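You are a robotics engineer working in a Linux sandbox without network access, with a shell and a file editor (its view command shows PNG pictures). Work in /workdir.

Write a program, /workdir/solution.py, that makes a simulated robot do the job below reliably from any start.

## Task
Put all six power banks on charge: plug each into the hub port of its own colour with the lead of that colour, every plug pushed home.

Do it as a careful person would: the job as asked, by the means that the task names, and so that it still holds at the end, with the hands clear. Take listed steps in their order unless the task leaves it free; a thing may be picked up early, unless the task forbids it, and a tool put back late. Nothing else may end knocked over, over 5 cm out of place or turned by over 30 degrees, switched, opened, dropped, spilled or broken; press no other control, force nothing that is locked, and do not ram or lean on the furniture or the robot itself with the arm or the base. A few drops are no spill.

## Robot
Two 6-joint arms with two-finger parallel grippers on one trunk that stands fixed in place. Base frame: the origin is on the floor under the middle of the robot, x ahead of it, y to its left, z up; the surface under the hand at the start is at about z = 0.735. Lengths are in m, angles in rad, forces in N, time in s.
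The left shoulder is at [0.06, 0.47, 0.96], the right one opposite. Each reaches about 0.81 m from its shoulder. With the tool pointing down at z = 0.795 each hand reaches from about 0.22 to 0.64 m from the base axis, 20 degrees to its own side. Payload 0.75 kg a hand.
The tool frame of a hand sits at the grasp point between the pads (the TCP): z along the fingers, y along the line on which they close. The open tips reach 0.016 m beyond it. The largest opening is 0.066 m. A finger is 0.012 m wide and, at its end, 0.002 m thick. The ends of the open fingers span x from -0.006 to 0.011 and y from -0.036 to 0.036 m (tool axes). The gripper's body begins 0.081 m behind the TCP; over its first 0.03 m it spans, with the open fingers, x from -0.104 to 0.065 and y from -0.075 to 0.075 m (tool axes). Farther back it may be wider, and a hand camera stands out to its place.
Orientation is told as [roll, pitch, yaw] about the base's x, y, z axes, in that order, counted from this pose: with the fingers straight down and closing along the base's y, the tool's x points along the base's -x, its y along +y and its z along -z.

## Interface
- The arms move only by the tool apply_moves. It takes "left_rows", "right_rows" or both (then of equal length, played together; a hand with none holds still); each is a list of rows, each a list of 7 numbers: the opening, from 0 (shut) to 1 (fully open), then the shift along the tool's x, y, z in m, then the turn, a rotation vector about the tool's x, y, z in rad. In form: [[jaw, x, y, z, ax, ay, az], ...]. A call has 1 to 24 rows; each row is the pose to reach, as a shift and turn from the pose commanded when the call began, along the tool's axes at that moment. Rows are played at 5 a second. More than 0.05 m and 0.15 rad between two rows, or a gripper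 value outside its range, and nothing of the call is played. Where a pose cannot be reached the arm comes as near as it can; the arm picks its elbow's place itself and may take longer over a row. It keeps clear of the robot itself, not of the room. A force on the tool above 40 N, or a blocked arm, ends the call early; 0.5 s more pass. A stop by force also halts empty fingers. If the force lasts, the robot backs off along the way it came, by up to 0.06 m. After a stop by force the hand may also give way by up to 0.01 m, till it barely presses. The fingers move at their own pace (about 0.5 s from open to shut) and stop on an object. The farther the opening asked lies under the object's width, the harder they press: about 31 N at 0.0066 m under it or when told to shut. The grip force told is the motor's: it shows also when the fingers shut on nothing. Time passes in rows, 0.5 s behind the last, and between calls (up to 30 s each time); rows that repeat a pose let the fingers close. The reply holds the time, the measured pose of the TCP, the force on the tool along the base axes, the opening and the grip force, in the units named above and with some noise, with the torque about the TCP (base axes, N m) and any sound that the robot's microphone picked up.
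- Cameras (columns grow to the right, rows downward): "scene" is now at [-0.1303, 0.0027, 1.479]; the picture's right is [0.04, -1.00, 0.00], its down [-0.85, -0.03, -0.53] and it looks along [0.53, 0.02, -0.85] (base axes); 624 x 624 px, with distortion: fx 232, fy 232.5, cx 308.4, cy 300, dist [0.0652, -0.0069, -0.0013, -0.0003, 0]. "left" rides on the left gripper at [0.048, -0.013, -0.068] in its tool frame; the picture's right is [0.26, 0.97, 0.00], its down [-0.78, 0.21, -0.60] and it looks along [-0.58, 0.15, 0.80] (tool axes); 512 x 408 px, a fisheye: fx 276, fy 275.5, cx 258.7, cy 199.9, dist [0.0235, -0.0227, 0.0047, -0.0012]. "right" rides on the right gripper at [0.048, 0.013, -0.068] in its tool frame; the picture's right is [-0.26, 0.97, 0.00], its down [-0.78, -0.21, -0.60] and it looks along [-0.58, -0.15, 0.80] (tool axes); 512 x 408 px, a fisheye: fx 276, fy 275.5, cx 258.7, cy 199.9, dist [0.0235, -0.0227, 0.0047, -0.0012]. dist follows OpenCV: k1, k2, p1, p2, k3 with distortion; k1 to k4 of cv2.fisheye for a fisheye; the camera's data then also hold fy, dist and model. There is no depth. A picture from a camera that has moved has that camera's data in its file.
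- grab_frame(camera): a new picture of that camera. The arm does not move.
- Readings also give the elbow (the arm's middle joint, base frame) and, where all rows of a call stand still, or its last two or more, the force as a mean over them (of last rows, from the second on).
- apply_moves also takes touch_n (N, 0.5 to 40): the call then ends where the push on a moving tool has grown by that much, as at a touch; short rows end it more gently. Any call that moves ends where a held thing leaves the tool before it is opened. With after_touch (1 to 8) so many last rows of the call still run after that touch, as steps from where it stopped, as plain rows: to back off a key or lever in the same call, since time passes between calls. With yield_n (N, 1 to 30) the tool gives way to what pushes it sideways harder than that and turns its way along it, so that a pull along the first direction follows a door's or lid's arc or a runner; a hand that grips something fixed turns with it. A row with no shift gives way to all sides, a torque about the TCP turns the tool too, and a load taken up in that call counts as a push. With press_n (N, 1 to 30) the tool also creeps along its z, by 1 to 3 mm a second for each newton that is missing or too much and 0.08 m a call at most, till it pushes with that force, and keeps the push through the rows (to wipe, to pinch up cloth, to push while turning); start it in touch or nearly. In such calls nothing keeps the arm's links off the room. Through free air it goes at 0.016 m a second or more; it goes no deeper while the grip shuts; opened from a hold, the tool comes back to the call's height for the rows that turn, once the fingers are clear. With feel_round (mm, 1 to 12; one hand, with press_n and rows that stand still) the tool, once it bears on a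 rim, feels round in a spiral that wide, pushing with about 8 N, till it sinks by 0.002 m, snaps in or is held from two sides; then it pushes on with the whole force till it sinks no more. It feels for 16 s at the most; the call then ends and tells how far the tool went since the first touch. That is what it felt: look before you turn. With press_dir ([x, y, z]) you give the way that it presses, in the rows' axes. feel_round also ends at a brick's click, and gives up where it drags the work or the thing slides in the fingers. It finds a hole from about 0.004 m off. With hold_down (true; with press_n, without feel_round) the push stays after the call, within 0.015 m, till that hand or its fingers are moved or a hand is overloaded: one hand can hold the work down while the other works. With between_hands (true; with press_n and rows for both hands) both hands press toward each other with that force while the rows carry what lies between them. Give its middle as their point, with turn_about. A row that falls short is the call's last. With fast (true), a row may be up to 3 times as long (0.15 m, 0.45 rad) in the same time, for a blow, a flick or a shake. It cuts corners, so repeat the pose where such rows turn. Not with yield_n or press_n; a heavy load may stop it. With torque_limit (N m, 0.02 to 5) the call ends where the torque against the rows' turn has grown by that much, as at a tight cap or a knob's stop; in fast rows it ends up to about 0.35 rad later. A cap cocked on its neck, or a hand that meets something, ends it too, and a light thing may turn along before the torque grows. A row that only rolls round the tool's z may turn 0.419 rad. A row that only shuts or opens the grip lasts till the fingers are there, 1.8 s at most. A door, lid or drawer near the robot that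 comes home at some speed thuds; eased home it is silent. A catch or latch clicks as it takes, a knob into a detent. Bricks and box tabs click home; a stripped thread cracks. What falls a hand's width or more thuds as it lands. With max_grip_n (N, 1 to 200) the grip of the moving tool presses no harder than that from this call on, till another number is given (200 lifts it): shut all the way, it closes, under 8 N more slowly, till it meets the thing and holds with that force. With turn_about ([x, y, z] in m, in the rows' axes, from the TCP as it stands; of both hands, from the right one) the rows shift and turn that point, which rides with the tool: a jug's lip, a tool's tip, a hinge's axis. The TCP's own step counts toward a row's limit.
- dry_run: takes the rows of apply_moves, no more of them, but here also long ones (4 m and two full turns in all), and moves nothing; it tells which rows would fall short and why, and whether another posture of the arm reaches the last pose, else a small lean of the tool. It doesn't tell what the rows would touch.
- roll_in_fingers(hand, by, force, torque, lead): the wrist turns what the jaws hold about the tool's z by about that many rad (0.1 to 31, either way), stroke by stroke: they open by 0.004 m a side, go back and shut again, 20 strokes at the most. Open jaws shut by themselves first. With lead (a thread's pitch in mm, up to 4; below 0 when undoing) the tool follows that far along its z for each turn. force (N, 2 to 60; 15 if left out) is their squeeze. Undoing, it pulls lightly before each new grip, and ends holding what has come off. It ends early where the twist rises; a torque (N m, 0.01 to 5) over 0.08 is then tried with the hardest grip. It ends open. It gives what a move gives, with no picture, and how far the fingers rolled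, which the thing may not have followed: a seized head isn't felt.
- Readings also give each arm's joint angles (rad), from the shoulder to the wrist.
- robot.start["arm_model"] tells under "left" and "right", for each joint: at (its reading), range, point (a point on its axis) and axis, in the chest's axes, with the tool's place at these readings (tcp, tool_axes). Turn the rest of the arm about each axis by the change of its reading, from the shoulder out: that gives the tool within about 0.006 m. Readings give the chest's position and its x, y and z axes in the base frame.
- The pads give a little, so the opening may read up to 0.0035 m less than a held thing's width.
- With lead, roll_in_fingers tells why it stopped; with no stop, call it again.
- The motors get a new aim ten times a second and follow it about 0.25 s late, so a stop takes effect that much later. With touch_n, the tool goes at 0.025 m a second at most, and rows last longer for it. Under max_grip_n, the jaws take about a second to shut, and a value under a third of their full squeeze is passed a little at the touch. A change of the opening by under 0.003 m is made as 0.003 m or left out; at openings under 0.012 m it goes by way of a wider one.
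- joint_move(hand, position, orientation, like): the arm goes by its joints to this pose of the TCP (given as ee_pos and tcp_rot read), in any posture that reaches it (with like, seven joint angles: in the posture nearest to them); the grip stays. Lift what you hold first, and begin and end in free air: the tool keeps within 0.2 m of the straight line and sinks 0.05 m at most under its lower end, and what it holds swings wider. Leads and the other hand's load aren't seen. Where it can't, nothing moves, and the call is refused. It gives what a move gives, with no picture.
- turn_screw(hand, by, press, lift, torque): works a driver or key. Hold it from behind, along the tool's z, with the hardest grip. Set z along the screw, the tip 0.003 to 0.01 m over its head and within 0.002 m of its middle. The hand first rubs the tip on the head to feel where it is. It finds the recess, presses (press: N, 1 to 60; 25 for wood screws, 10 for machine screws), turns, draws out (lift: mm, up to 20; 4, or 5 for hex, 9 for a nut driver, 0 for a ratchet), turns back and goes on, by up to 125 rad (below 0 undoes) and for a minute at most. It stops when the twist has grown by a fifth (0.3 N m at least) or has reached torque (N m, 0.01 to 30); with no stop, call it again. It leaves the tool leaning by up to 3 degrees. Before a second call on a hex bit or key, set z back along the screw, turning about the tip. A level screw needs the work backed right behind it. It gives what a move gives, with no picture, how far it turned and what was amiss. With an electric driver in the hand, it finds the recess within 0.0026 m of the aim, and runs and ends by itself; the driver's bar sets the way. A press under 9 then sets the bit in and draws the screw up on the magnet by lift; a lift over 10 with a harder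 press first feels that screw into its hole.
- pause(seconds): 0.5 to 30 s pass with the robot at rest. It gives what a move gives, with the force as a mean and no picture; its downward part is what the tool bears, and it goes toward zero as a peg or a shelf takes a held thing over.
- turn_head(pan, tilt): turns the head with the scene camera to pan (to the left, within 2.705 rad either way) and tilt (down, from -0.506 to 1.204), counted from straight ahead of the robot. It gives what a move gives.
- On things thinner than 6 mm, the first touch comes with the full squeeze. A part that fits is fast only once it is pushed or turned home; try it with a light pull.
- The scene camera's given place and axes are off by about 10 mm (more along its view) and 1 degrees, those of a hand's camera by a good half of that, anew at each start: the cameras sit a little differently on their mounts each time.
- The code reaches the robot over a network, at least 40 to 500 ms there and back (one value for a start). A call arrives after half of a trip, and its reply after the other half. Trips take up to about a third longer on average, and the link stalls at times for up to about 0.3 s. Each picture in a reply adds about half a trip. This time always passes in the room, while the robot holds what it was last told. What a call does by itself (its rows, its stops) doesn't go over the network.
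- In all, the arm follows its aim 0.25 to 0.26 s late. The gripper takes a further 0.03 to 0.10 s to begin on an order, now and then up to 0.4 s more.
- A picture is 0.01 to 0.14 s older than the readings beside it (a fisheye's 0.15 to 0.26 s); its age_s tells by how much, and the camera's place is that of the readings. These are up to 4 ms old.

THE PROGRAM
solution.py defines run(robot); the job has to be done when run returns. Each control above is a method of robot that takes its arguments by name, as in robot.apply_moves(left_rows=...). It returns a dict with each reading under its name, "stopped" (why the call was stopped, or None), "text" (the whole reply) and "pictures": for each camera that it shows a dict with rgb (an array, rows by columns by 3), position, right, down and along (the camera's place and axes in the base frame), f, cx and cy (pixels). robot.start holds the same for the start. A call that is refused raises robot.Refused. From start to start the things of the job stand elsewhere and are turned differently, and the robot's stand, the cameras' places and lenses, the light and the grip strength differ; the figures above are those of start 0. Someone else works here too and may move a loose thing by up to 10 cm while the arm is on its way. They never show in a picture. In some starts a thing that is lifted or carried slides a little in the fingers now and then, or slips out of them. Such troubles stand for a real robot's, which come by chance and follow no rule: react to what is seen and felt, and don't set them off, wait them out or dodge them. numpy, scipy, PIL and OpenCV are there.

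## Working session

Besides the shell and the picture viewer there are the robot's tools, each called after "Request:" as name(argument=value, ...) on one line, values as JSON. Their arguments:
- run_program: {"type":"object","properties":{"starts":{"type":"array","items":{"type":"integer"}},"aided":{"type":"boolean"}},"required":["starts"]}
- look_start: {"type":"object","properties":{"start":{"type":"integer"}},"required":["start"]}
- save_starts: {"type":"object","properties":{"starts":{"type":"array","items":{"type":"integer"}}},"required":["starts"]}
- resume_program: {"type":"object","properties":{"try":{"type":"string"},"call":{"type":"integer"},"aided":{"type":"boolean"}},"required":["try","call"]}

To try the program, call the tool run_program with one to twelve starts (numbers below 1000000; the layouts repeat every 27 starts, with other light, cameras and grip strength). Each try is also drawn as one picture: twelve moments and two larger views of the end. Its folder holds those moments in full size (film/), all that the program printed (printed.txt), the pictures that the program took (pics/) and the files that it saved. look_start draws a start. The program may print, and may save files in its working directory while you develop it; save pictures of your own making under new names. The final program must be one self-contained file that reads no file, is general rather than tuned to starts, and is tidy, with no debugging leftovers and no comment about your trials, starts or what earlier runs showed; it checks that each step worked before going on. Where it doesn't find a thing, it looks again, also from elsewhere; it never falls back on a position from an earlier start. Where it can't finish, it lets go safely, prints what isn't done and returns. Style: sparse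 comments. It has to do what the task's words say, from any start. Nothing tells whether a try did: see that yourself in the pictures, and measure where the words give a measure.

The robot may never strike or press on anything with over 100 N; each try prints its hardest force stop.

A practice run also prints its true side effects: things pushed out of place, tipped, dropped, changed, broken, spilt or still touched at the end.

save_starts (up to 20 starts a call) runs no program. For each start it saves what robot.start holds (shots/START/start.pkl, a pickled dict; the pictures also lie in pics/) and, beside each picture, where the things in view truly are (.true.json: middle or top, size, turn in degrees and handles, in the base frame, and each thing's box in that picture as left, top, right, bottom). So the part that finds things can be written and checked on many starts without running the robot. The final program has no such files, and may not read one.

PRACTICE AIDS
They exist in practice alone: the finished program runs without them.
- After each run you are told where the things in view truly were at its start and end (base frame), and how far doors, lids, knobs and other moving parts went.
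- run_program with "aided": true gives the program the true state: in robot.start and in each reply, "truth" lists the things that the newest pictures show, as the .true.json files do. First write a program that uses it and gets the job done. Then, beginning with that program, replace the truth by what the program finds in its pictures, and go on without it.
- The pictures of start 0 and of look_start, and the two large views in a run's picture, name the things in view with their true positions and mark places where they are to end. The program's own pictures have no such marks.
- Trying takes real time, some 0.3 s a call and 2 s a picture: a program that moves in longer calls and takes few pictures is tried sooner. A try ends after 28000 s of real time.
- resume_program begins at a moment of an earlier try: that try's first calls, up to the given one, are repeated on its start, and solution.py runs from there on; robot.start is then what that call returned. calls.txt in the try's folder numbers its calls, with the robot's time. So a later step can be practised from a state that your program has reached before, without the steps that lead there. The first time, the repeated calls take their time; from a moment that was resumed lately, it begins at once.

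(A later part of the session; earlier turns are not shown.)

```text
                                                                                                                                                                                                                                                                                                                                                                                                                                                                                                                                                                                                                                                                                                                                                                                                                                                                                                                                                                                                                                                                                                                                                                                                                                                                                                                                                                                                                                                                                                                                                                                                                                                                                                                                                                                                                                                                                                                                                                                                                                                                                                                                                                                                                                                                                                                                                                                            
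RESULT 12 home; tries 18 missing

start 314: the program ran to its end; ended at 1440 s after 756 calls; force stops 0; side effects: none; picture: runs/057_start314/film.png
truly, at the start (base frame, m): short red lead middle [0.402, 0.32, 0.737]; wide red plug middle [0.487, 0.306, 0.739], turned -113.0 degrees; narrow red plug middle [0.472, 0.269, 0.739], turned -113.0 degrees; short yellow lead middle [0.285, 0.218, 0.737]; wide yellow plug middle [0.356, 0.264, 0.739], turned -70.0 degrees; narrow yellow plug middle [0.37, 0.227, 0.739], turned -70.0 degrees; short green lead middle [0.371, 0.426, 0.737]; wide green plug middle [0.456, 0.419, 0.739], turned -109.0 degrees; narrow green plug middle [0.444, 0.381, 0.739], turned -109.0 degrees; short blue lead middle [0.257, -0.317, 0.737]; wide blue plug middle [0.339, -0.292, 0.739], turned -88.0 degrees; narrow blue plug middle [0.342, -0.332, 0.739], turned -88.0 degrees; short pink lead middle [0.389, -0.394, 0.737]; wide pink plug middle [0.447, -0.33, 0.739], turned -56.0 degrees; narrow pink plug middle [0.469, -0.363, 0.739], turned -56.0 degrees; short white lead middle [0.434, -0.234, 0.737]
truly, at the end (base frame, m): short red lead middle [0.32, 0.119, 0.767]; wide red plug middle [0.366, 0.15, 0.763], turned -87.0 degrees; narrow red plug middle [0.419, 0.125, 0.808], turned -86.0 degrees; short yellow lead middle [0.323, 0.062, 0.769]; wide yellow plug middle [0.37, 0.094, 0.763], turned -86.0 degrees; narrow yellow plug middle [0.422, 0.07, 0.808], turned -86.0 degrees; short green lead middle [0.325, 0.002, 0.781]; wide green plug middle [0.373, 0.038, 0.763], turned -86.0 degrees; narrow green plug middle [0.426, 0.014, 0.808], turned -86.0 degrees; short blue lead middle [0.328, -0.052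, 0.781]; wide blue plug middle [0.377, -0.018, 0.763], turned -87.0 degrees; narrow blue plug middle [0.43, -0.042, 0.808], turned -87.0 degrees; short pink lead middle [0.331, -0.108, 0.779]; wide pink plug middle [0.38, -0.074, 0.763], turned -87.0 degrees; narrow pink plug middle [0.433, -0.098, 0.808], turned -87.0 degrees; short white lead middle [0.336, -0.166, 0.781]
 [-0.   0.  -0.9]
[749]  seat s 93 0.95 p 60 0.92 [-0.4  0.2  0.1] [-0.3  0.4  0.1]
[751]  seat s 63 1.00 p 47 0.90 [-1.2 -0.2  0.2] [-0.1  2.8 -0.7]
CHECKED 12 751
                                                                                                                                                                                                                                                                                                                                                                                                                                                                                                                                                                                                                                                                                                                                                                                                                                                                                                                                                                                                                                                                                                                                                                                                                                                                                                                                                                                                                                                                                                                                                                                                                                                                                                                                                                                                                                                                                                                                 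                                                                                                                                                                                                                                                                                                                                                                                                                                                           
RESULT 12 home; tries 19 missing

start 370: the program ran to its end; ended at 1362 s after 780 calls; force stops 0; side effects: none; picture: runs/057_start370/film.png
truly, at the start (base frame, m): short red lead middle [0.491, 0.275, 0.737]; wide red plug middle [0.55, 0.336, 0.739], turned -58.0 degrees; narrow red plug middle [0.572, 0.303, 0.739], turned -58.0 degrees; short yellow lead middle [0.481, 0.193, 0.737]; wide yellow plug middle [0.556, 0.233, 0.739], turned -75.0 degrees; narrow yellow plug middle [0.567, 0.195, 0.739], turned -75.0 degrees; short green lead middle [0.487, 0.446, 0.737]; wide green plug middle [0.572, 0.44, 0.739], turned -108.0 degrees; narrow green plug middle [0.56, 0.402, 0.739], turned -108.0 degrees; short blue lead middle [0.48, -0.244, 0.737]; wide blue plug middle [0.563, -0.264, 0.739], turned -117.0 degrees; narrow blue plug middle [0.546, -0.3, 0.739], turned -117.0 degrees; short pink lead middle [0.249, -0.481, 0.737]; wide pink plug middle [0.325, -0.441, 0.739], turned -76.0 degrees; narrow pink plug middle [0.335, -0.479, 0.739], turned -76.0 degrees; short white lead middle [0.373, -0.35, 0.737]
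truly, at the end (base frame, m): short red lead middle [0.381, 0.081, 0.779]; wide red plug middle [0.43, 0.117, 0.763], turned -87.0 degrees; narrow red plug middle [0.482, 0.091, 0.808], turned -86.0 degrees; short yellow lead middle [0.384, 0.026, 0.782]; wide yellow plug middle [0.433, 0.061, 0.763], turned -87.0 degrees; narrow yellow plug middle [0.486, 0.035, 0.808], turned -86.0 degrees; short green lead middle [0.387, -0.031, 0.781]; wide green plug middle [0.436, 0.005, 0.763], turned -87.0 degrees; narrow green plug middle [0.489, -0.02, 0.808], turned -87.0 degrees; short blue lead middle [0.389, -0.085, 0.781]; wide blue plug middle [0.439, -0.051, 0.763], turned -87.0 degrees; narrow blue plug middle [0.49, -0.076, 0.808], turned -87.0 degrees; short pink lead middle [0.392, -0.141, 0.779]; wide pink plug middle [0.442, -0.107, 0.763], turned -87.0 degrees; narrow pink plug middle [0.493, -0.132, 0.808], turned -87.0 degrees; short white lead middle [0.397, -0.2, 0.783]
 [-0.1 -0.4 -1.2]
[773]  seat s 88 0.94 p 61 0.95 [-0.4  0.1  0.1] [-0.2  0.7 -0.2]
[775]  seat s 54 0.98 p 45 0.87 [-0.6  0.2  0.1] [-0.2  1.5 -0.1]
CHECKED 12 775
                                                                                                                                                                                                                                                                                                                                                                                                                                                                                                                                                                                                                                                                                                                                                                                                                                                                                                                                                                                                                                                                                                                                                                                                                                                                                  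                                                                                                                                                                                                                                                                                                                                                                                                                                                                                                                                                                                                                                                                                                                                                                                                                                                                                                                                                                                                                                                                                                          
RESULT 12 home; tries 20 missing

start 368: the program ran to its end; ended at 1469 s after 818 calls; force stops 0; side effects: none; picture: runs/057_start368/film.png
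truly, at the start (base frame, m): short red lead middle [0.402, 0.32, 0.737]; wide red plug middle [0.487, 0.306, 0.739], turned -113.0 degrees; narrow red plug middle [0.472, 0.269, 0.739], turned -113.0 degrees; short yellow lead middle [0.285, 0.217, 0.737]; wide yellow plug middle [0.356, 0.264, 0.739], turned -70.0 degrees; narrow yellow plug middle [0.37, 0.227, 0.739], turned -70.0 degrees; short green lead middle [0.371, 0.426, 0.737]; wide green plug middle [0.456, 0.418, 0.739], turned -109.0 degrees; narrow green plug middle [0.444, 0.38, 0.739], turned -109.0 degrees; short blue lead middle [0.257, -0.317, 0.737]; wide blue plug middle [0.339, -0.293, 0.739], turned -88.0 degrees; narrow blue plug middle [0.342, -0.333, 0.739], turned -88.0 degrees; short pink lead middle [0.389, -0.394, 0.737]; wide pink plug middle [0.446, -0.331, 0.739], turned -56.0 degrees; narrow pink plug middle [0.469, -0.363, 0.739], turned -56.0 degrees; short white lead middle [0.434, -0.234, 0.737]
truly, at the end (base frame, m): short red lead middle [0.319, 0.12, 0.768]; wide red plug middle [0.366, 0.15, 0.763], turned -87.0 degrees; narrow red plug middle [0.418, 0.125, 0.808], turned -86.0 degrees; short yellow lead middle [0.323, 0.063, 0.769]; wide yellow plug middle [0.37, 0.094, 0.763], turned -86.0 degrees; narrow yellow plug middle [0.423, 0.069, 0.808], turned -86.0 degrees; short green lead middle [0.326, 0.006, 0.771]; wide green plug middle [0.373, 0.038, 0.763], turned -86.0 degrees; narrow green plug middle [0.426, 0.013, 0.808], turned -86.0 degrees; short blue lead middle [0.328, -0.055, 0.782]; wide blue plug middle [0.376, -0.018, 0.763], turned -86.0 degrees; narrow blue plug middle [0.43, -0.043, 0.808], turned -86.0 degrees; short pink lead middle [0.331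, -0.109, 0.778]; wide pink plug middle [0.38, -0.074, 0.763], turned -86.0 degrees; narrow pink plug middle [0.433, -0.099, 0.808], turned -87.0 degrees; short white lead middle [0.335, -0.167, 0.782]
 [-0.1 -0.3  0. ]
[811]  seat s 82 0.91 p 61 0.92 [-0.3  0.2  0.1] [-0.2 -0.5  0.1]
[813]  seat s 44 1.00 p 47 0.90 [-0.7  0.2  0.2] [-0.5  2.4 -0.4]
CHECKED 12 813
                                                                                                                                                                                                                                                                                                                                                                                                                                                                                                                                                                                                                                                                                                                                                                                                                                                                                                                                                                                                                                                                                                                                                                                                                                                                                                                                                                                                                                                                                                                                                                                                                                                                                                                                                                                                                                                                                                                                                                                                                                                                                                                 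                                                                                                                                                                                                                                                                           
RESULT 12 home; tries 20 missing

start 387: the program ran to its end; ended at 1523 s after 865 calls; force stops 0; side effects: none; picture: runs/057_start387/film.png
truly, at the start (base frame, m): short red lead middle [0.44, 0.302, 0.742]; wide red plug middle [0.522, 0.28, 0.739], turned -120.0 degrees; narrow red plug middle [0.503, 0.245, 0.739], turned -120.0 degrees; short yellow lead middle [0.261, 0.128, 0.737]; wide yellow plug middle [0.326, 0.183, 0.739], turned -63.0 degrees; narrow yellow plug middle [0.345, 0.148, 0.739], turned -63.0 degrees; short green lead middle [0.377, 0.33, 0.737]; wide green plug middle [0.457, 0.36, 0.739], turned -84.0 degrees; narrow green plug middle [0.462, 0.32, 0.739], turned -84.0 degrees; short blue lead middle [0.442, -0.286, 0.738]; wide blue plug middle [0.53, -0.278, 0.739], turned -122.0 degrees; narrow blue plug middle [0.509, -0.312, 0.739], turned -122.0 degrees; short pink lead middle [0.241, -0.426, 0.737]; wide pink plug middle [0.319, -0.39, 0.739], turned -80.0 degrees; narrow pink plug middle [0.327, -0.43, 0.739], turned -80.0 degrees; short white lead middle [0.368, -0.251, 0.737]
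truly, at the end (base frame, m): short red lead middle [0.399, 0.157, 0.782]; wide red plug middle [0.456, 0.176, 0.763], turned -105.0 degrees; narrow red plug middle [0.498, 0.136, 0.808], turned -104.0 degrees; short yellow lead middle [0.384, 0.103, 0.78]; wide yellow plug middle [0.442, 0.122, 0.763], turned -105.0 degrees; narrow yellow plug middle [0.483, 0.081, 0.808], turned -104.0 degrees; short green lead middle [0.37, 0.05, 0.779]; wide green plug middle [0.427, 0.068, 0.763], turned -105.0 degrees; narrow green plug middle [0.47, 0.028, 0.808], turned -105.0 degrees; short blue lead middle [0.38, -0.015, 0.792]; wide blue plug middle [0.413, 0.013, 0.763], turned -105.0 degrees; narrow blue plug middle [0.456, -0.026, 0.809], turned -106.0 degrees; short pink lead middle [0.341, -0.059, 0.78]; wide pink plug middle [0.398, -0.041, 0.763], turned -105.0 degrees; narrow pink plug middle [0.441, -0.081, 0.808], turned -105.0 degrees; short white lead middle [0.327, -0.114, 0.783]
 [-0.1 -0.7 -1.5]
[858]  seat s 83 0.87 p 53 0.88 [-0.3  0.   0.1] [ 0.  -0.1  0.4]
[860]  seat s 47 1.00 p 46 0.88 [-1.4  0.5  0.7] [-1.6  2.2 -0.1]
CHECKED 12 860
                                                                                                                                                                                                                                                                                                                                                                                                                                                                                                                                                                                                                                                                                                                                                                                                                                                                                                                                                                                                                                                                                                                                                                                                                                                                            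                                                                                                                                                                                                                                                                                                                                                                                                                                                                                                                                                                                                                                                                                                                                                                                                                                                                                                                                                                                                                                                                                                                
RESULT 12 home; tries 22 missing

start 403: the program ran to its end; ended at 1226 s after 725 calls; force stops 0; side effects: none; picture: runs/057_start403/film.png
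truly, at the start (base frame, m): short red lead middle [0.55, 0.27, 0.738]; wide red plug middle [0.609, 0.33, 0.739], turned -53.0 degrees; narrow red plug middle [0.633, 0.298, 0.739], turned -53.0 degrees; short yellow lead middle [0.443, 0.254, 0.737]; wide yellow plug middle [0.528, 0.266, 0.739], turned -95.0 degrees; narrow yellow plug middle [0.525, 0.226, 0.739], turned -95.0 degrees; short green lead middle [0.416, 0.374, 0.737]; wide green plug middle [0.502, 0.372, 0.739], turned -105.0 degrees; narrow green plug middle [0.492, 0.333, 0.739], turned -105.0 degrees; short blue lead middle [0.503, -0.307, 0.738]; wide blue plug middle [0.586, -0.28, 0.739], turned -89.0 degrees; narrow blue plug middle [0.587, -0.32, 0.739], turned -89.0 degrees; short pink lead middle [0.494, -0.455, 0.737]; wide pink plug middle [0.562, -0.403, 0.739], turned -66.0 degrees; narrow pink plug middle [0.578, -0.439, 0.739], turned -66.0 degrees; short white lead middle [0.439, -0.301, 0.737]
truly, at the end (base frame, m): short red lead middle [0.391, 0.104, 0.782]; wide red plug middle [0.447, 0.122, 0.763], turned -99.0 degrees; narrow red plug middle [0.492, 0.086, 0.808], turned -99.0 degrees; short yellow lead middle [0.383, 0.043, 0.78]; wide yellow plug middle [0.438, 0.067, 0.763], turned -99.0 degrees; narrow yellow plug middle [0.484, 0.031, 0.808], turned -99.0 degrees; short green lead middle [0.373, -0.012, 0.782]; wide green plug middle [0.429, 0.012, 0.763], turned -99.0 degrees; narrow green plug middle [0.474, -0.024, 0.808], turned -98.0 degrees; short blue lead middle [0.371, -0.061, 0.781]; wide blue plug middle [0.42, -0.044, 0.763], turned -99.0 degrees; narrow blue plug middle [0.466, -0.079, 0.809], turned -99.0 degrees; short pink lead middle [0.356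, -0.122, 0.78]; wide pink plug middle [0.411, -0.099, 0.763], turned -99.0 degrees; narrow pink plug middle [0.457, -0.135, 0.809], turned -99.0 degrees; short white lead middle [0.347, -0.18, 0.782]
 [-0.2 -0.2 -0.5]
[718]  seat s 88 0.95 p 55 0.89 [-0.2 -0.1  0.1] [-0.   0.4  0.2]
[720]  seat s 50 1.00 p 36 0.69 [-0.   0.2  0.1] [-0.1  0.  -0.1]
CHECKED 12 720
                                                                                                                                                                                                                                                                                                                                                                                                                                                                                                                                                                                                                                                                                                                                                                                                                                                                                                                                                                                                                                                                                                                                                                                                                                                                                                                                                                                                                                                                                                                                                                                                                                                                                                                                                                                                                                                                                                                                                                                                                                                                                                                  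                                                                                                                                                                                                                                                                          
RESULT 12 home; tries 18 missing

start 331: the program ran to its end; ended at 1185 s after 712 calls; force stops 0; side effects: none; picture: runs/057_start331/film.png
truly, at the start (base frame, m): short red lead middle [0.412, 0.268, 0.737]; wide red plug middle [0.478, 0.313, 0.739], turned -58.0 degrees; narrow red plug middle [0.5, 0.279, 0.739], turned -58.0 degrees; short yellow lead middle [0.339, 0.163, 0.737]; wide yellow plug middle [0.394, 0.228, 0.739], turned -53.0 degrees; narrow yellow plug middle [0.419, 0.197, 0.739], turned -53.0 degrees; short green lead middle [0.495, 0.264, 0.74]; wide green plug middle [0.567, 0.291, 0.739], turned -71.0 degrees; narrow green plug middle [0.581, 0.253, 0.739], turned -71.0 degrees; short blue lead middle [0.5, -0.295, 0.737]; wide blue plug middle [0.584, -0.28, 0.739], turned -94.0 degrees; narrow blue plug middle [0.582, -0.32, 0.739], turned -94.0 degrees; short pink lead middle [0.47, -0.451, 0.737]; wide pink plug middle [0.553, -0.429, 0.739], turned -89.0 degrees; narrow pink plug middle [0.554, -0.469, 0.739], turned -89.0 degrees; short white lead middle [0.301, -0.346, 0.737]
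truly, at the end (base frame, m): short red lead middle [0.326, 0.086, 0.786]; wide red plug middle [0.379, 0.106, 0.763], turned -88.0 degrees; narrow red plug middle [0.431, 0.079, 0.808], turned -87.0 degrees; short yellow lead middle [0.331, 0.017, 0.781]; wide yellow plug middle [0.381, 0.05, 0.763], turned -88.0 degrees; narrow yellow plug middle [0.433, 0.024, 0.808], turned -88.0 degrees; short green lead middle [0.333, -0.02, 0.781]; wide green plug middle [0.384, -0.006, 0.763], turned -88.0 degrees; narrow green plug middle [0.436, -0.033, 0.808], turned -88.0 degrees; short blue lead middle [0.337, -0.095, 0.778]; wide blue plug middle [0.386, -0.062, 0.763], turned -88.0 degrees; narrow blue plug middle [0.438, -0.088, 0.808], turned -88.0 degrees; short pink lead middle [0.338, -0.152, 0.78]; wide pink plug middle [0.388, -0.118, 0.763], turned -88.0 degrees; narrow pink plug middle [0.439, -0.144, 0.808], turned -88.0 degrees; short white lead middle [0.341, -0.21, 0.782]
 [-0.  -0.3  0.2]
[705]  seat s 93 0.98 p 55 0.80 [-0.1  0.   0.1] [-0.1 -0.1  0.3]
[707]  seat s 37 0.97 p 41 0.76 [-0.6  0.4  0. ] [-0.4  0.1  0.1]
CHECKED 12 707
                                                                                                                                                                                                                                                                                                                                                                                                                                                                                                                                                                                                                                                                                                                                                                                                                                                                                                                                                                                                                                                                                                                                                                                                                                                                                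                                                                                                                                                                                                                                                                                                                                                                                                                                                                                                                                                                                                                                                                                                                                                                                                                                                                                                                                                                                                                                                                                                            
RESULT 12 home; tries 17 missing

start 356: the program ran to its end; ended at 1270 s after 752 calls; force stops 0; side effects: none; picture: runs/057_start356/film.png
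truly, at the start (base frame, m): short red lead middle [0.527, 0.306, 0.737]; wide red plug middle [0.596, 0.321, 0.739], turned -67.0 degrees; narrow red plug middle [0.612, 0.284, 0.739], turned -67.0 degrees; short yellow lead middle [0.397, 0.25, 0.737]; wide yellow plug middle [0.472, 0.289, 0.739], turned -76.0 degrees; narrow yellow plug middle [0.483, 0.251, 0.739], turned -76.0 degrees; short green lead middle [0.487, 0.439, 0.737]; wide green plug middle [0.55, 0.497, 0.739], turned -61.0 degrees; narrow green plug middle [0.57, 0.462, 0.739], turned -61.0 degrees; short blue lead middle [0.573, -0.293, 0.738]; wide blue plug middle [0.622, -0.224, 0.739], turned -50.0 degrees; narrow blue plug middle [0.651, -0.254, 0.739], turned -50.0 degrees; short pink lead middle [0.525, -0.31, 0.737]; wide pink plug middle [0.606, -0.338, 0.74], turned -124.0 degrees; narrow pink plug middle [0.583, -0.373, 0.739], turned -124.0 degrees; short white lead middle [0.369, -0.295, 0.737]
truly, at the end (base frame, m): short red lead middle [0.355, 0.144, 0.792]; wide red plug middle [0.402, 0.145, 0.763], turned -77.0 degrees; narrow red plug middle [0.457, 0.13, 0.809], turned -77.0 degrees; short yellow lead middle [0.373, 0.053, 0.769]; wide yellow plug middle [0.414, 0.091, 0.763], turned -77.0 degrees; narrow yellow plug middle [0.47, 0.075, 0.808], turned -77.0 degrees; short green lead middle [0.384, -0.007, 0.783]; wide green plug middle [0.427, 0.036, 0.763], turned -77.0 degrees; narrow green plug middle [0.483, 0.02, 0.808], turned -77.0 degrees; short blue lead middle [0.396, -0.061, 0.779]; wide blue plug middle [0.439, -0.019, 0.763], turned -77.0 degrees; narrow blue plug middle [0.494, -0.034, 0.808], turned -77.0 degrees; short pink lead middle [0.409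, -0.115, 0.78]; wide pink plug middle [0.452, -0.073, 0.763], turned -77.0 degrees; narrow pink plug middle [0.507, -0.089, 0.808], turned -78.0 degrees; short white lead middle [0.423, -0.172, 0.783]
 [ 0.1 -0.  -0.3]
[745]  seat s 91 0.93 p 62 0.94 [-0.5  0.1  0.1] [-0.2 -0.1  0.4]
[747]  seat s 33 0.94 p 47 0.89 [-0.7  0.5  0.1] [-0.4  1.5 -0.5]
CHECKED 12 747
                                                                                                                                                                                                                                                                                                                                                                                                                                                                                                                                                                                                                                                                                                                                                                                                                                                                                                                                                                                                                                                                                                                                                                                                                                                                                                                                                                                                                                                                                                                                                                                                                                                                                                                                                                                                                                                                                                                                                                                                                                                                                                                 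                                                                                                                                                                                                                                                                           
RESULT 12 home; tries 18 missing

start 352: the program ran to its end; ended at 1286 s after 740 calls; force stops 0; side effects: none; picture: runs/057_start352/film.png
truly, at the start (base frame, m): short red lead middle [0.455, 0.231, 0.737]; wide red plug middle [0.541, 0.234, 0.739], turned -102.0 degrees; narrow red plug middle [0.533, 0.194, 0.739], turned -102.0 degrees; short yellow lead middle [0.272, 0.06, 0.737]; wide yellow plug middle [0.341, 0.111, 0.739], turned -67.0 degrees; narrow yellow plug middle [0.357, 0.074, 0.739], turned -67.0 degrees; short green lead middle [0.407, 0.31, 0.737]; wide green plug middle [0.487, 0.343, 0.739], turned -82.0 degrees; narrow green plug middle [0.493, 0.303, 0.739], turned -82.0 degrees; short blue lead middle [0.467, -0.271, 0.737]; wide blue plug middle [0.55, -0.289, 0.739], turned -116.0 degrees; narrow blue plug middle [0.534, -0.325, 0.739], turned -116.0 degrees; short pink lead middle [0.496, -0.521, 0.737]; wide pink plug middle [0.561, -0.465, 0.739], turned -63.0 degrees; narrow pink plug middle [0.58, -0.501, 0.739], turned -63.0 degrees; short white lead middle [0.312, -0.116, 0.737]
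truly, at the end (base frame, m): short red lead middle [0.412, 0.07, 0.778]; wide red plug middle [0.459, 0.106, 0.763], turned -86.0 degrees; narrow red plug middle [0.513, 0.081, 0.808], turned -85.0 degrees; short yellow lead middle [0.415, 0.014, 0.779]; wide yellow plug middle [0.464, 0.05, 0.763], turned -86.0 degrees; narrow yellow plug middle [0.517, 0.026, 0.808], turned -85.0 degrees; short green lead middle [0.419, -0.041, 0.778]; wide green plug middle [0.467, -0.005, 0.763], turned -88.0 degrees; narrow green plug middle [0.521, -0.031, 0.808], turned -85.0 degrees; short blue lead middle [0.423, -0.096, 0.778]; wide blue plug middle [0.472, -0.062, 0.763], turned -85.0 degrees; narrow blue plug middle [0.524, -0.085, 0.808], turned -85.0 degrees; short pink lead middle [0.429, -0.153, 0.779]; wide pink plug middle [0.476, -0.118, 0.763], turned -86.0 degrees; narrow pink plug middle [0.53, -0.142, 0.809], turned -85.0 degrees; short white lead middle [0.433, -0.211, 0.782]
[ 0.   0.1 -0.8]
[733]  seat s 102 0.89 p 53 0.87 [-0.5  0.1  0.1] [-0.2  0.3  0.2]
[735]  seat s 51 0.98 p 39 0.75 [-0.4  0.   0.1] [-0.3  2.1 -0.2]
CHECKED 12 735
                                                                                                                                                                                                                                                                                                                                                                                                                                                                                                                                                                                                                                                                                                                                                                                                                                                                                                                                                                                                                                                                                                                                                                                                                                                                               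                                                                                                                                                                                                                                                                                                                                                                                                                                                                                                                                                                                                                                                                                                                                                                                                                                                                                                                                                                                                                                                                                                             
RESULT 12 home; tries 18 missing

start 306: the program ran to its end; ended at 1621 s after 810 calls; force stops 0; side effects: none; picture: runs/057_start306/film.png
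truly, at the start (base frame, m): short red lead middle [0.44, 0.301, 0.742]; wide red plug middle [0.522, 0.28, 0.739], turned -120.0 degrees; narrow red plug middle [0.503, 0.245, 0.739], turned -120.0 degrees; short yellow lead middle [0.261, 0.128, 0.737]; wide yellow plug middle [0.326, 0.183, 0.739], turned -63.0 degrees; narrow yellow plug middle [0.345, 0.148, 0.739], turned -63.0 degrees; short green lead middle [0.377, 0.33, 0.737]; wide green plug middle [0.457, 0.36, 0.739], turned -84.0 degrees; narrow green plug middle [0.462, 0.32, 0.739], turned -84.0 degrees; short blue lead middle [0.442, -0.286, 0.738]; wide blue plug middle [0.53, -0.278, 0.739], turned -122.0 degrees; narrow blue plug middle [0.509, -0.312, 0.739], turned -122.0 degrees; short pink lead middle [0.241, -0.426, 0.737]; wide pink plug middle [0.319, -0.39, 0.739], turned -80.0 degrees; narrow pink plug middle [0.327, -0.43, 0.739], turned -80.0 degrees; short white lead middle [0.368, -0.251, 0.737]
truly, at the end (base frame, m): short red lead middle [0.399, 0.157, 0.782]; wide red plug middle [0.456, 0.176, 0.763], turned -105.0 degrees; narrow red plug middle [0.498, 0.136, 0.808], turned -105.0 degrees; short yellow lead middle [0.384, 0.104, 0.778]; wide yellow plug middle [0.442, 0.121, 0.763], turned -105.0 degrees; narrow yellow plug middle [0.483, 0.081, 0.808], turned -104.0 degrees; short green lead middle [0.371, 0.049, 0.78]; wide green plug middle [0.427, 0.067, 0.763], turned -105.0 degrees; narrow green plug middle [0.47, 0.027, 0.808], turned -105.0 degrees; short blue lead middle [0.374, -0.015, 0.782]; wide blue plug middle [0.413, 0.013, 0.763], turned -105.0 degrees; narrow blue plug middle [0.456, -0.027, 0.809], turned -105.0 degrees; short pink lead middle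 [0.341, -0.059, 0.78]; wide pink plug middle [0.398, -0.041, 0.763], turned -105.0 degrees; narrow pink plug middle [0.441, -0.081, 0.808], turned -105.0 degrees; short white lead middle [0.327, -0.115, 0.782]
 [-0.3 -0.3 -0.5]
[803]  seat s 89 0.97 p 52 0.88 [-0.5 -0.   0.1] [-0.4  0.6  0.1]
[805]  seat s 40 1.00 p 45 0.87 [-0.6  0.1 -0. ] [ 0.2  0.5 -0.1]
CHECKED 12 805
                                                                                                                                                                                                                                                                                                                                                                                                                                                                                                                                                                                                                                                                                                                                                                                                                                                                                                                                                                                                                                                                                                                                                                                                                                                                                                                                                                                                                                                                                                                                                                                                                                                                                                                                                                                                                                                                                                                                                                                                                                                                                                        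                                                                                                                                                                                                                                                                                    
RESULT 12 home; tries 22 missing
```

```bash
cd /workdir; cat t_snd.py; for d in runs/057_*; do echo $d $(grep -c 'heard: snap' $d/printed.txt) $(grep -c thud $d/printed.txt); done; python3 t_snd.py | tail -12; python3 summ.py 057 -q | grep -E '^==|RESULT|!!' | grep -v NOTE | grep -v EDGE| cut -c1-170; python3 summ.py 057_start352 | grep -E 'gW|gN|CHECKED'
```

```text
from dev import *
import re
for run in sorted(glob.glob('runs/03[5-9]_*')+glob.glob('runs/04*_*')):
    if not os.path.exists(run+'/plays.pkl'): continue
    P=pickle.load(open(run+'/plays.pkl','rb'))
    ev=[(p['n'],p['hand'][0],l) for p in P for l in p['text'] if 'heard' in l]
    snaps=sum('snap' in e[2] for e in ev)
    other=[(n,h,l[7:60]) for n,h,l in ev if l.strip()!='heard: snap' and not re.fullmatch(r'heard: (a )?snap.{0,30}',l)]
    print(run[5:],snaps,other)
runs/057_start157 12 0
runs/057_start306 12 0
runs/057_start314 12 0
runs/057_start330 12 0
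runs/057_start331 12 0
runs/057_start352 11 0
runs/057_start356 11 0
runs/057_start368 12 0
runs/057_start370 12 0
runs/057_start383 12 0
runs/057_start387 12 0
runs/057_start403 12 0
049_start127 12 []
049_start139 12 []
049_start140 12 []
049_start141 12 []
049_start142 12 []
049_start143 12 []
049_start144 12 []
049_start145 12 []
049_start146 12 []
049_start147 12 []
049_start148 12 []
049_start149 12 []
== 057_start157
RESULT 12 home; tries 19 missing
== 057_start306
 L55T [59] FERRY yellow left 27 [-80 -52] -0 -2,5 0.70 width 0.0 !! [61] missed the yellow cord
 L56T [82] FERRY yellow left 28 [-80 -52] -0 SHORT ["left hand out of reach, approached as far as the arm can: row  !! [82] the left hand was stopped
RESULT 12 home; tries 22 missing
== 057_start314
RESULT 12 home; tries 19 missing
== 057_start330
RESULT 12 home; tries 18 missing
== 057_start331
RESULT 12 home; tries 17 missing
== 057_start352
RESULT 12 home; tries 18 missing
== 057_start356
RESULT 12 home; tries 18 missing
== 057_start368
[721] wN c0.00 r 0.45: m.84 n.78 o.73 !! [730] missed the narrow white plug
RESULT 12 home; tries 20 missing
== 057_start370
[440] bN c0.00 r 0.45: m1 n.85 o.74 SHORT ['stopped in row 16 (right hand): the held thing left the tool;  !! [450] the right hand was stopped
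 L54F  L54F [642] FERRY white right 29 [ -65 -216] -17 -18,-8 0.85 width 19.2 !! [644] missed the white cord
RESULT 12 home; tries 20 missing
== 057_start383
RESULT 12 home; tries 18 missing
== 057_start387
 L56T [57] FERRY yellow left 28 [-80 -52] -0 -2,5 0.73 width 0.0 !! [59] missed the yellow cord
RESULT 12 home; tries 22 missing
== 057_start403
RESULT 12 home; tries 18 missing
 L54T [317] FERRY green left 27 [-50 -33] -0 -2,-10 0.88 width 2.2 STEP gW
 L55T [343] gW c0.10 r 0.55: m.88 !! [347] NOTE sidestep 0.111 0.039 [0. 0.]
 n.75 o.72 SLID al3 push<22.0,6.9> seat(51,0.89,-0.7) HOME gW
[381] gN c0.26 r 0.55: m.94 n.85 o.67 SLID al2 push<18.0,8.2>* seat(31,0.65,-0.5) HOME gN
 seat(63,1.00,-0.3) seat(49,0.96,-0.2) seat(64,1.00,0.1) seat(48,0.98,0.1) seat(42,1.00,-0.9) seat(47,0.96,-0.4) seat(51,1.00,-0.1) seat(49,0.98,-1.8) seat(63,0.98,-0.2) seat(47,0.94,0.2) seat(53,0.87,-0.5) seat(39,0.75,-0.4) CHECKED 12 735
```

View /workdir/runs/057_start352/film.png

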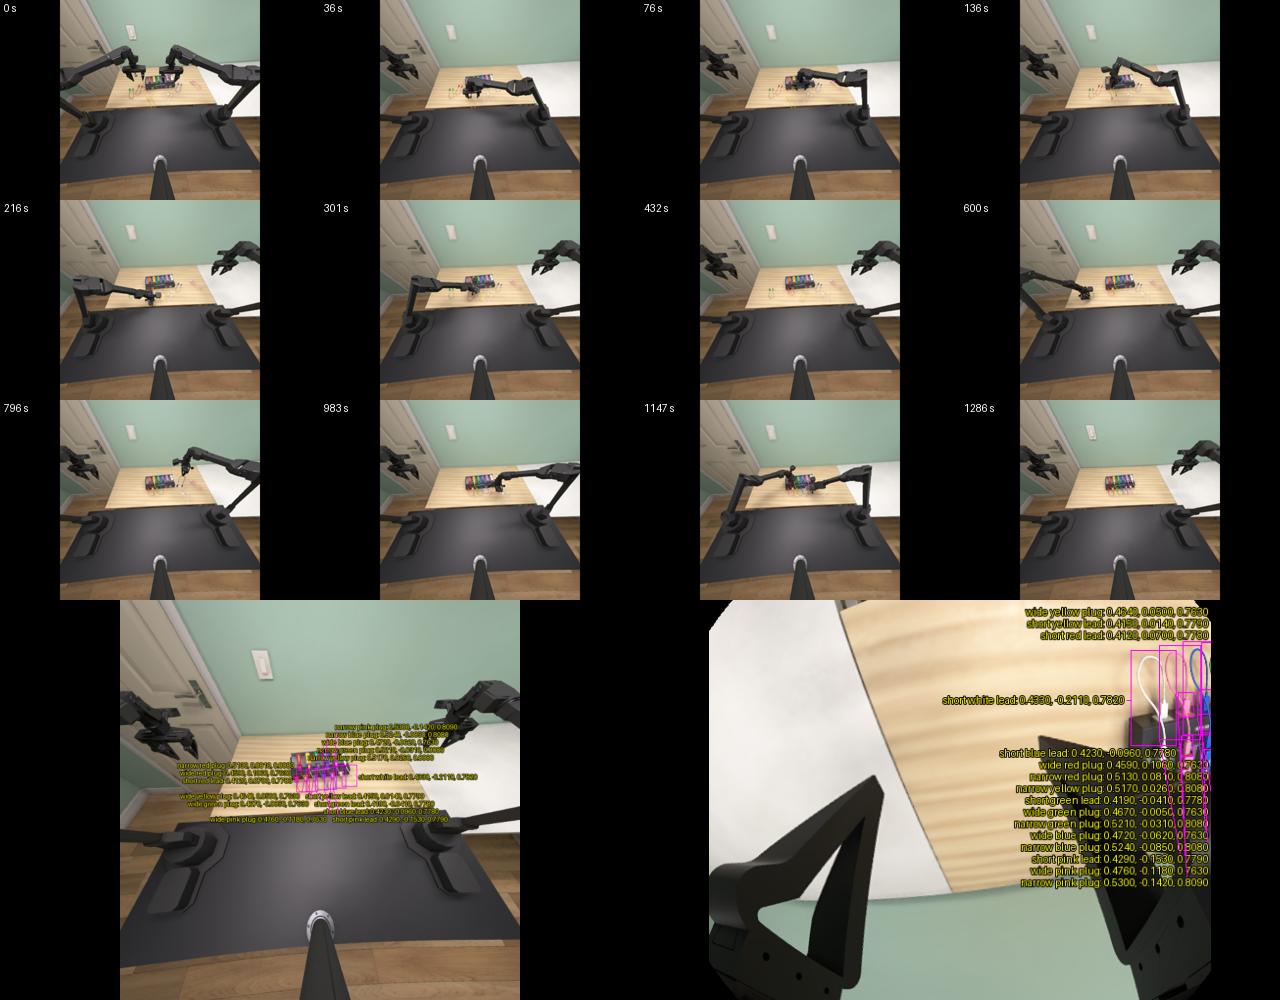

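```bash
cd /workdir; sed -i "s#glob.glob('runs/03\[5-9\]_\*')+glob.glob('runs/04\*_\*')#glob.glob('runs/'+(sys.argv[1] if len(sys.argv)>1 else '05')+'*_*')#" t_snd.py; python3 t_snd.py | awk '$2!=12 || $3!="[]"'; awk '/^\[343\]/{f=1} /^\[377\]/{f=0} f' runs/057_start352/printed.txt | cut -c1-200 | head -70; python3 summ.py 057_start356 | grep -v '\*'
```

```text
050_start157 11 []
[343]   saw wide green plug 0.94 [442.4 -60.6] -5
   saw narrow green plug 0.95 [ 440.2 -104.5] -5
   saw narrow white plug 0.22 [ 438.9 -286.8] -55
  line green 55 True
PLAN wide green plug cost 0.10 right 0.55 False dock from [-48.7 -15.2   4. ] [ 0.   0.  -8.4]
[345] mid 0.88 64 [443.4 -60.8 736.3] [-0.8 -0.2 -2.8]
[347]NOTE sidestep 0.111 0.039 [0. 0.]
 near 0.75 52 [444.7 -60.4 736.9] [-1.7 -0.5 -2.1] 0.7
 down [-0.5  1.2  4.1] [ 5.3  8.9 -3.3]
[351] open 0.72 49 [-15.8  -1.1  29.8] [  -0.9 -149.2   -1.7] width 0.0152
 carried [-5.9 -8.5  3.5] 0.0148
[354]  entry p 45 0.87 SLID(0.38) s 97 0.94 hold [-12.7  -0.4  23.8] 31.2 tip [-41.1 -44.1   9.7] [-0.9  1.1 -0.8]
[356]  down  p 41 0.79 s 139 0.95 hold [-12.4  -0.2  23.4] 31.3 tip [-19.   -2.1  -1.9] [-0.2  0.9  0.4]
[358]  al0   p 43 0.81 s 155 0.97 hold [-12.6  -0.3  23.1] 29.9 tip [-8.   0.1 -1.5] [-0.2 -0.8  0.1]
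[360]  al1   p 42 0.81 s 162 0.96 hold [-12.4  -0.2  23.3] 31.4 tip [-1.3  0.3 -1.2] [ 0.2  1.4 -0.2]
[362]  al2   p 45 0.87 s 164 0.97 hold [-12.3  -0.1  23.2] 31.7 tip [ 0.5  0.  -0.8] [0.  0.6 0.4]
   push 1.5 [ 0.6 -1.  -0.2] F [ -7.8 -10.    3.3]
   push 4.0 [ 1.3 -0.8 -0.1] F [-11.7 -11.7   1.6]
   push 7.0 [ 2.3 -0.3 -0. ] F [-6.3  1.6  0.6]
   push 9.5 [ 2.6 -0.3 -0.1] F [-14.   -6.6   1.4]
   push 12.0 [ 3.9  0.1 -0.1] F [-17.5  -9.1   0.8]
   push 12.0 [ 4.3  0.2 -0. ] F [-19.9 -12.    1.1]
   push 14.0 [ 4.7 -0.2 -0.2] F [-20.6 -10.5   1.7]
   push 16.0 [ 5.1 -0.2 -0.3] F [-18.6  -4.1   1.3]
   push 18.0 [ 5.5 -0.1 -0.3] F [-20.7  -4.5   1.1]
   push 20.0 [ 5.8 -0.1 -0.3] F [-21.5  -4.7   0.2]
   push 22.0 [ 6.9 -0.2  0.2] F [-20.2  -5.3  -1.6]
[378]  seat s 216 0.95 p 51 0.89 [-0.7 -0.3 -0.2] [-0.3  0.9  0.1]
HOME wide green plug 378
[381]   saw narrow green plug 1.00 [ 440.6 -106.5] -30
PLAN narrow green plug cost 0.26 right 0.55 False dock from [-51.9 -61.1   4. ] [  0.    0.  -33.3]
[383] mid 0.94 50 [ 444.6 -112.4  736.4] [ -0.4   1.4 -31.4]
[385] near 0.85 39 [ 446.1 -113.5  737.1] [ -1.4   0.4 -31.3] 0.7
 down [1.8 0.  6.8] [ 7.  11.8 -7.2]
[390] open 0.67 31 [-10.1  -1.1  29.8] [  -0.4 -148.9   -1.7] width 0.0107
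 carried [-3.9 -6.4  2.1] 0.0107
[393]  entry p 34 0.97 SLID(0.15) s 199 0.99 hold [-6.6 -0.2 23. ] 31.8 tip [-95.6  -6.3  -0.9] [-1.4  2.  -0.3]
[395]  down  p 29 0.83 s 192 0.91 hold [-6.2 -0.1 22.6] 32.2 tip [-20.   -4.7  -4.2] [0.3 1.1 0.3]
[397]  al0   p 25 0.71 s 209 0.95 hold [-6.2 -0.1 22.6] 32.8 tip [-7.7  0.1 -2.3] [ 0.1  1.2 -0.2]
[399]  al1   p 31 0.86 s 183 0.95 hold [-6.3 -0.1 22.3] 31.2 tip [-0.2 -0.4  0.5] [-0.2 -1.8  0.3]
   push 1.5 [ 0.8 -0.4 -0.3] F [-8.9 -9.3  2.1]
   push 4.0 [ 1.7 -1.  -0.4] F [-8.5 -5.1  1.7]
   push 7.0 [ 2.6 -0.9 -1.1] F [-18.  -12.9   0.8]
   push 9.5 [ 3.2 -0.4 -0.9] F [-16.   -7.2   1.8]
   push 12.0 [ 3.5 -0.3 -1.3] F [-19.2  -8.5   1.8]
   push 14.0 [ 4.3 -0.1 -0.9] F [-24.4 -13.    0.3]
   push 16.0 [ 5.3  0.1 -0.8] F [-23.8  -9.9   1. ]
   push 18.0 [ 8.2 -0.5 -0.1] F [-17.1  -0.7   0. ] heard: snap
[412]  seat s 211 0.97 p 31 0.65 [-0.5 -0.5  0.1] [-0.1 -0.2  0.1]
HOME narrow green plug 412
[414]   saw wide blue plug 0.89 [ 561.4 -289.9] -25
   saw narrow blue plug 0.92 [ 543.2 -325.1] -25
   saw narrow pink plug 0.43 [ 544.6 -463.1] 20
   saw narrow pink plug 0.39 [ 496.2 -479.1] 20
   saw wide white plug 0.63 [ 408.2 -309.6] -15
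   saw narrow white plug 0.76 [ 404.4 -369.1] -20
  line blue 53 True
   lies [  59.7 -251.3    4. ] [  0.    0.  -28.1] 0.00 [  39.7 -285.4    4. ] [  0.    0.  -28.1] 0.00
  ferry cost 0.25 right 0 10 [ -50. -104.    0.] [ 0.  0. -0.] lean 0.00
FERRY blue right 26 [ -50. -104.] -0
[416]  tug shift 0,-3 0.85 width 2.2 [-5.1  1.4 -0.3] [-9.1 -4.3 10.4]
  lifted [0. 0. 0.] [ 1.8  1.5 -5.3]
STEP wide blue plug 438
[441]   saw wide blue plug 0.93 [ 447.2 -124.4] 5
   saw narrow blue plug 0.91 [ 435.  -183.2] 0
   saw narrow white plug 0.77 [ 407.2 -312.3] -15
  line blue 56 True
PLAN wide blue plug cost 0.00 right 0.45 False dock from [-45.5 -79.9   4. ] [0.  0.  1.9]
[443] mid 1.00 76 [ 449.2 -125.   736.5] [-1.3  0.9  3.8]
[445] near 0.85 61 [ 449.6 -124.8  736.7] [-2.8  0.5  3.8] 0.7
== 057_start356
 !! [26] EDGE [302. 300.]
 L52T [49] FERRY red left 25 [-35 64] -0 -3,-1 0.94 width 1.9 STEP rW
 L54T  L55T [161] FERRY yellow left 27 [-50 23] -0 -7,2 0.92 width 1.9 STEP yW
 L54T [297] FERRY green left 27 [-50 -33] -0 -1,-2 0.87 width 1.7 STEP gW
 L55T [322] gW c0.07 r 0.55: m.89 !! [327] NOTE sidestep 0.111 0.039 [0. 0.]
 L55T  !! [397] NOTE pink lies on blue
 L55T [399] FERRY pink right 27 [ -35 -340] 17 -5,-8 0.81 width 1.4 STEP pW
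 L55T [425] FERRY blue right 27 [ -50 -104] -0 -5,0 0.97 width 1.4 STEP bW
 L54T [533] FERRY pink right 27 [ -80 -145] -0 -5,-2 0.98 width 2.2 STEP pW
 L56T [556] pW c0.14 r 0.35: m.99 !! [560] NOTE sidestep 0.104 0.046 [0. 0. 0. 0.]
 n.95 o.84 al4 push<14.0,5.9> seat(59,0.95,-0.3) HOME pW
 seat(49,0.78,0.1) seat(51,1.00,-0.3) seat(64,1.00,-0.) seat(51,1.00,0.1) seat(63,1.00,0.1) seat(48,0.96,1.1) seat(64,1.00,0.1) seat(50,0.98,0.2) seat(64,0.98,-0.1) seat(51,1.00,-1.7) seat(62,0.94,-0.5) seat(47,0.89,-0.7) CHECKED 12 747
RESULT 12 home; tries 18 missing
```

```bash
cd /workdir; cat src/d_arm.py
```

```text
# ---------------------------------------------------------------- the arms

JOINTS = [0, 1, 3, 4, 5, 6]
FULL = 0.066
STIFFNESS = np.array([72, 240, 225, 58, 124, 10.0])


def between(A, B, t):
    return pose(A[:3, 3] + t * (B[:3, 3] - A[:3, 3]), A[:3, :3] @ rot(t * rotvec(A[:3, :3].T @ B[:3, :3])))


def steps(A, B, shift, turn):
    d = untwist(inv(A) @ B)
    n = int(max(1, np.ceil(norm(d[:3]) / shift), np.ceil(norm(d[3:]) / turn)))
    return [between(A, B, (k + 1) / n) for k in range(n)]


def gap(A, B):
    """The shift and the turn from one pose to another, along the base's axes."""
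    return np.r_[B[:3, 3] - A[:3, 3], rotvec(B[:3, :3] @ A[:3, :3].T)]


def upright(p, yaw=0.0, tilt=0.0):
    """A tool pose with the fingers pointing down, leaning forward by `tilt`."""
    return pose(p, rot((0, 0, yaw)) @ rot((0, -tilt, 0)) @ DOWN)


def trace(poses, shift, turn):
    return [T for A, B in zip(poses, poses[1:]) for T in steps(A, B, shift, turn)]


class Snag(Exception):
    """A step did not work."""


class Turned(Snag):
    """A plug has swung round between the pads."""


class Hidden(Snag):
    """A picture shows too little of the hub."""


class Arm:
    """One arm.  Poses given to it are true ones; `skew` and `shift` tell how its readings differ from them."""

    def __init__(self, robot, hand):
        self.robot, self.hand, self.side = robot, hand, 1 if hand == "left" else -1
        start = robot.start
        model = start["arm_model"][hand]
        chest = pose(start["chest position"], np.array(start["chest axes"]).T)
        self.zero, self.range = np.array(model["at"])[JOINTS], np.array(model["range"])[JOINTS]
        self.points = put(chest, np.array(model["point"])[JOINTS])
        self.axes = np.array(model["axis"])[JOINTS] @ chest[:3, :3].T
        self.axes /= np.linalg.norm(self.axes, axis=1, keepdims=True)
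        self.rest = chest @ pose(model["tcp"], Rotation.from_matrix(np.array(model["tool_axes"]).T).as_matrix())
        self.skew, self.shift, self.mount, self.jaw = np.eye(3), np.zeros(3), None, 1.0
        # By how much each joint trails its command when it last went down (row 0) or up (row 1).
        self.lags = np.array([[3, 26, 9, 0, 0, 0], [-4, 4, 0, 0, 0, 0]]) * 1e-3
        self.snaps, self.other = 0, None
        self.note(start)
        self.aim, self.lag, self.adrift = self.read, np.zeros(6), False

    def reading(self, reply):
        return pose(reply[self.hand + "_ee_pos"], Rotation.from_euler("xyz", reply[self.hand + "_tcp_rot"]).as_matrix() @ DOWN)

    def note(self, reply):
        of = lambda name: reply[self.hand + "_" + name]
        self.read, self.width = self.reading(reply), of("width")
        self.snaps += "snap" in reply.get("text", "")
        self.force = np.array(reply.get(self.hand + "_mean force", of("ft_force")))
        q = np.array(of("joint angles"))[JOINTS]
        T, J = self.forward(q)
        weight = np.repeat([100.0, 3.0], 3)
        self.q = q + np.linalg.solve(J.T @ (weight[:, None] * J) + np.eye(6), J.T @ (weight * gap(T, self.read)))

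    @property
    def tool(self):
        return pose(self.read[:3, 3] + self.shift, self.skew @ self.read[:3, :3])

    def as_read(self, T):
        return pose(T[:3, 3] - self.shift, self.skew.T @ T[:3, :3])

    def forward(self, q):
        """The tool's pose at these joint angles, and its Jacobian."""
        T, axes, points = np.eye(4), [], []
        for angle, point, axis in zip(q - self.zero, self.points, self.axes):
            axes.append(T[:3, :3] @ axis)
            points.append(put(T, point))
            R = rot(axis * angle)
            T = T @ pose(point - R @ point, R)
        T = T @ self.rest
        return T, np.vstack([np.cross(axes, T[:3, 3] - np.array(points)).T, np.array(axes).T])

    def solve(self, goal, q):
        """Joint angles near q for a pose as read, and whether they reach it."""
        for _ in range(25):
            T, J = self.forward(q)
            miss = gap(T, goal)
            if norm(miss) < 2e-5:
                break
            step = np.linalg.solve(J.T @ J + 1e-5 * np.eye(6), J.T @ miss)
            q = np.clip(q + step / max(1, norm(step) / 0.4), *self.range.T)
        return q, norm(miss) < 1e-3

    def strain(self, poses):
        """How near each pose takes the arm to its limits: 0 at ease, 1 at a limit, at the robot's body or where the wrist would flip."""
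        T, read = np.array(poses), np.array(poses)
        read[:, :3, :3], read[:, :3, 3] = self.skew.T @ T[:, :3, :3], T[:, :3, 3] - self.shift
        R, shoulder, elbow, wrist = read[:, :3, :3], *self.points[[1, 2, 4]]
        w = read[:, :3, 3] - norm(self.rest[:3, 3] - wrist) * R[:, :, 2] - shoulder
        a, b, d = norm(elbow - shoulder), norm(wrist - elbow), np.linalg.norm(w, axis=1)
        rise = np.arcsin(w[:, 2] / d)
        upper = rise + np.arccos(np.clip((a * a + d * d - b * b) / (2 * a * d), -1, 1))
        fore = rise - np.arccos(np.clip((b * b + d * d - a * a) / (2 * b * d), -1, 1))
        F = Rotation.from_euler("ZY", np.c_[np.arctan2(w[:, 1], w[:, 0]), -fore]).as_matrix()
        M = F.transpose(0, 2, 1) @ R[:, :, ::-1] * (1, 1, -1)
        twisted, bent, rolled = np.arctan2(M[:, 1, 0], -M[:, 2, 0]), np.arccos(np.clip(M[:, 0, 0], -1, 1)), np.arctan2(M[:, 0, 1], M[:, 0, 2])
        limits = ((d, a + b - 0.07, a + b - 0.006), (d, 0.2, 0.12), (upper, 0.3, 0.17), (bent, 0.5, 0.15), (bent, 1.9, 2.15),
                  (abs(twisted), 1.3, 2.5), (abs(rolled), 2.6, 2.97), (np.minimum(body_gap(T), body_gap(read)), 0.02, 0.004))
        return np.max([np.maximum((value - easy) / (end - easy), 0) for value, easy, end in limits], 0)

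    def rows(self, aims, jaw):
        return [[float(jaw), *map(float, untwist(inv(self.aim) @ T))] for T in aims]

    def play(self, aims, jaw=None, **how):
        """Plays commanded poses, held off the robot's body, where the robot would alter them without telling."""
        self.jaw = self.jaw if jaw is None else min(1.0, jaw / FULL)
        for _ in range(2):
            aims = [moved(T, shift * EX) for T, shift in zip(aims, np.clip(0.004 - body_gap(np.array(aims)), 0, 0.005))]
        aims = trace([self.aim] + aims, 0.048, 0.145)
        for k in range(0, len(aims), 24):
            part = aims[k:k + 24]
            reply = self.robot.apply_moves(**{self.hand + "_rows": self.rows(part, self.jaw)}, **how)
            self.reply = reply  #D
            self.note(reply)
            if reply["stopped"]:
                self.other.note(reply)
                self.other.halt()
            if reply["stopped"] or "out of reach" in reply["text"]:
                self.halt()
                log('   SHORT', txt(self))  #D
                raise Snag(f"the {self.hand} hand was stopped")
            self.aim = part[-1]
            self.lag = self.q - self.solve(self.aim, self.q)[0]

    def halt(self):
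        """After a stop the robot's own aim is only roughly known, till the next move by the joints."""
        self.aim, self.lag, self.adrift = self.read, np.zeros(6), True

    def move(self, *goals, jaw=None, step=0.03, rest=1, **how):
        """Goes through the poses in straight lines, each joint's command leading by what its friction takes."""
        path = trace([self.read] + [self.as_read(G) for G in goals], step, 3.5 * step)
        q, q0, lag, way, aims = self.q, self.q, self.lag, np.full(6, -1), []
        anchor = q
        for T in path:
            q = self.solve(T, q)[0]
            going = abs(q - anchor) > 6e-4
            way, anchor = np.where(going, q > anchor, way), np.where(going, q, anchor)
            lag = np.where(way < 0, lag, self.lags[way, range(6)])
            aims.append(self.forward(q - lag)[0])
        self.play(aims + aims[-1:] * rest, jaw, **how)
        for j in np.flatnonzero(way[:3] >= 0):
            change = 0.7 * np.clip(self.lag[j] - lag[j], -0.02, 0.02)
            self.lags[way[j], j] += change
            self.lags[1 - way[j], j] += change * ramp(norm(q - q0), 0.03, 0.3) * 0.5
        self.lags[0] = np.maximum(self.lags[0], self.lags[1])

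    def settle(self, goal, within, blocked=1.0, **how):
        """Goes to a pose, a second time if need be; a hand that comes to rest on something takes its weight off again."""
        for last in (False, True):
            self.move(goal, **how)
            miss = norm(self.tool[:3, 3] - goal[:3, 3])
            if miss > blocked * (1 if last or self.force[2] > 4 else 1.6):
                raise Snag(f"something is in the way of the {self.hand} hand")
            if self.force[2] > 11:
                return self.move(moved(self.tool, 0.0007 * EZ))
            if miss < within:
                return

    def sink(self, depth):
        """Goes on down in small steps till the fingertips bear on something, but only lightly."""
        for _ in range(round(depth / 0.0015) * (self.force[2] < 9)):
            height = self.read[2, 3]
            self.play([moved(self.aim, -0.0015 * EZ)] * 2)
            if self.force[2] > (6.5 if height - self.read[2, 3] < 0.0006 else 11):
                break
        for _ in range(4):
            if self.force[2] > 11.5:
                self.play([moved(self.aim, 0.0008 * EZ)] * 2)

    def lean(self, T, force, lag):
        """Commands a pose as read, with the soft joints wound up so that the fingertips push with this force."""
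        q = self.solve(T, self.q)[0]
        wound = self.forward(q)[1].T @ np.r_[force, np.cross(T[:3, :3] @ (0.013 * EZ), force)] / STIFFNESS - lag
        aim = self.forward(q + wound / max(1, abs(wound).max() / 0.119))[0]
        self.play(steps(self.aim, aim, 0.004, 1) + [aim] * 2)

    def swing(self, goal):
        """Goes by the joints through free air, into the posture that the arm began in."""
        T = self.as_read(goal)
        angles = Rotation.from_matrix(T[:3, :3] @ DOWN).as_euler("xyz")
        like = np.insert(self.solve(T, self.zero)[0], 2, 0.0)
        self.note(self.robot.joint_move(hand=self.hand, position=T[:3, 3].tolist(), orientation=angles.tolist(), like=like.tolist()))
        self.aim, self.adrift = T, False
        self.lag = self.q - self.solve(T, self.q)[0]

    def open_to(self, width, **how):
        self.play([self.aim] * 2, width, **how)

    def look(self, margin=2):
        reply = self.robot.grab_frame(camera=self.hand)
        self.snaps += "snap" in reply["text"]
        pic = Picture(reply["pictures"][self.hand])
        if self.mount is not None:
            pic.cam = self.tool @ self.mount
            pic.hidden = finger_shadow(pic, self.mount, self.width, margin)
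        return pic
```

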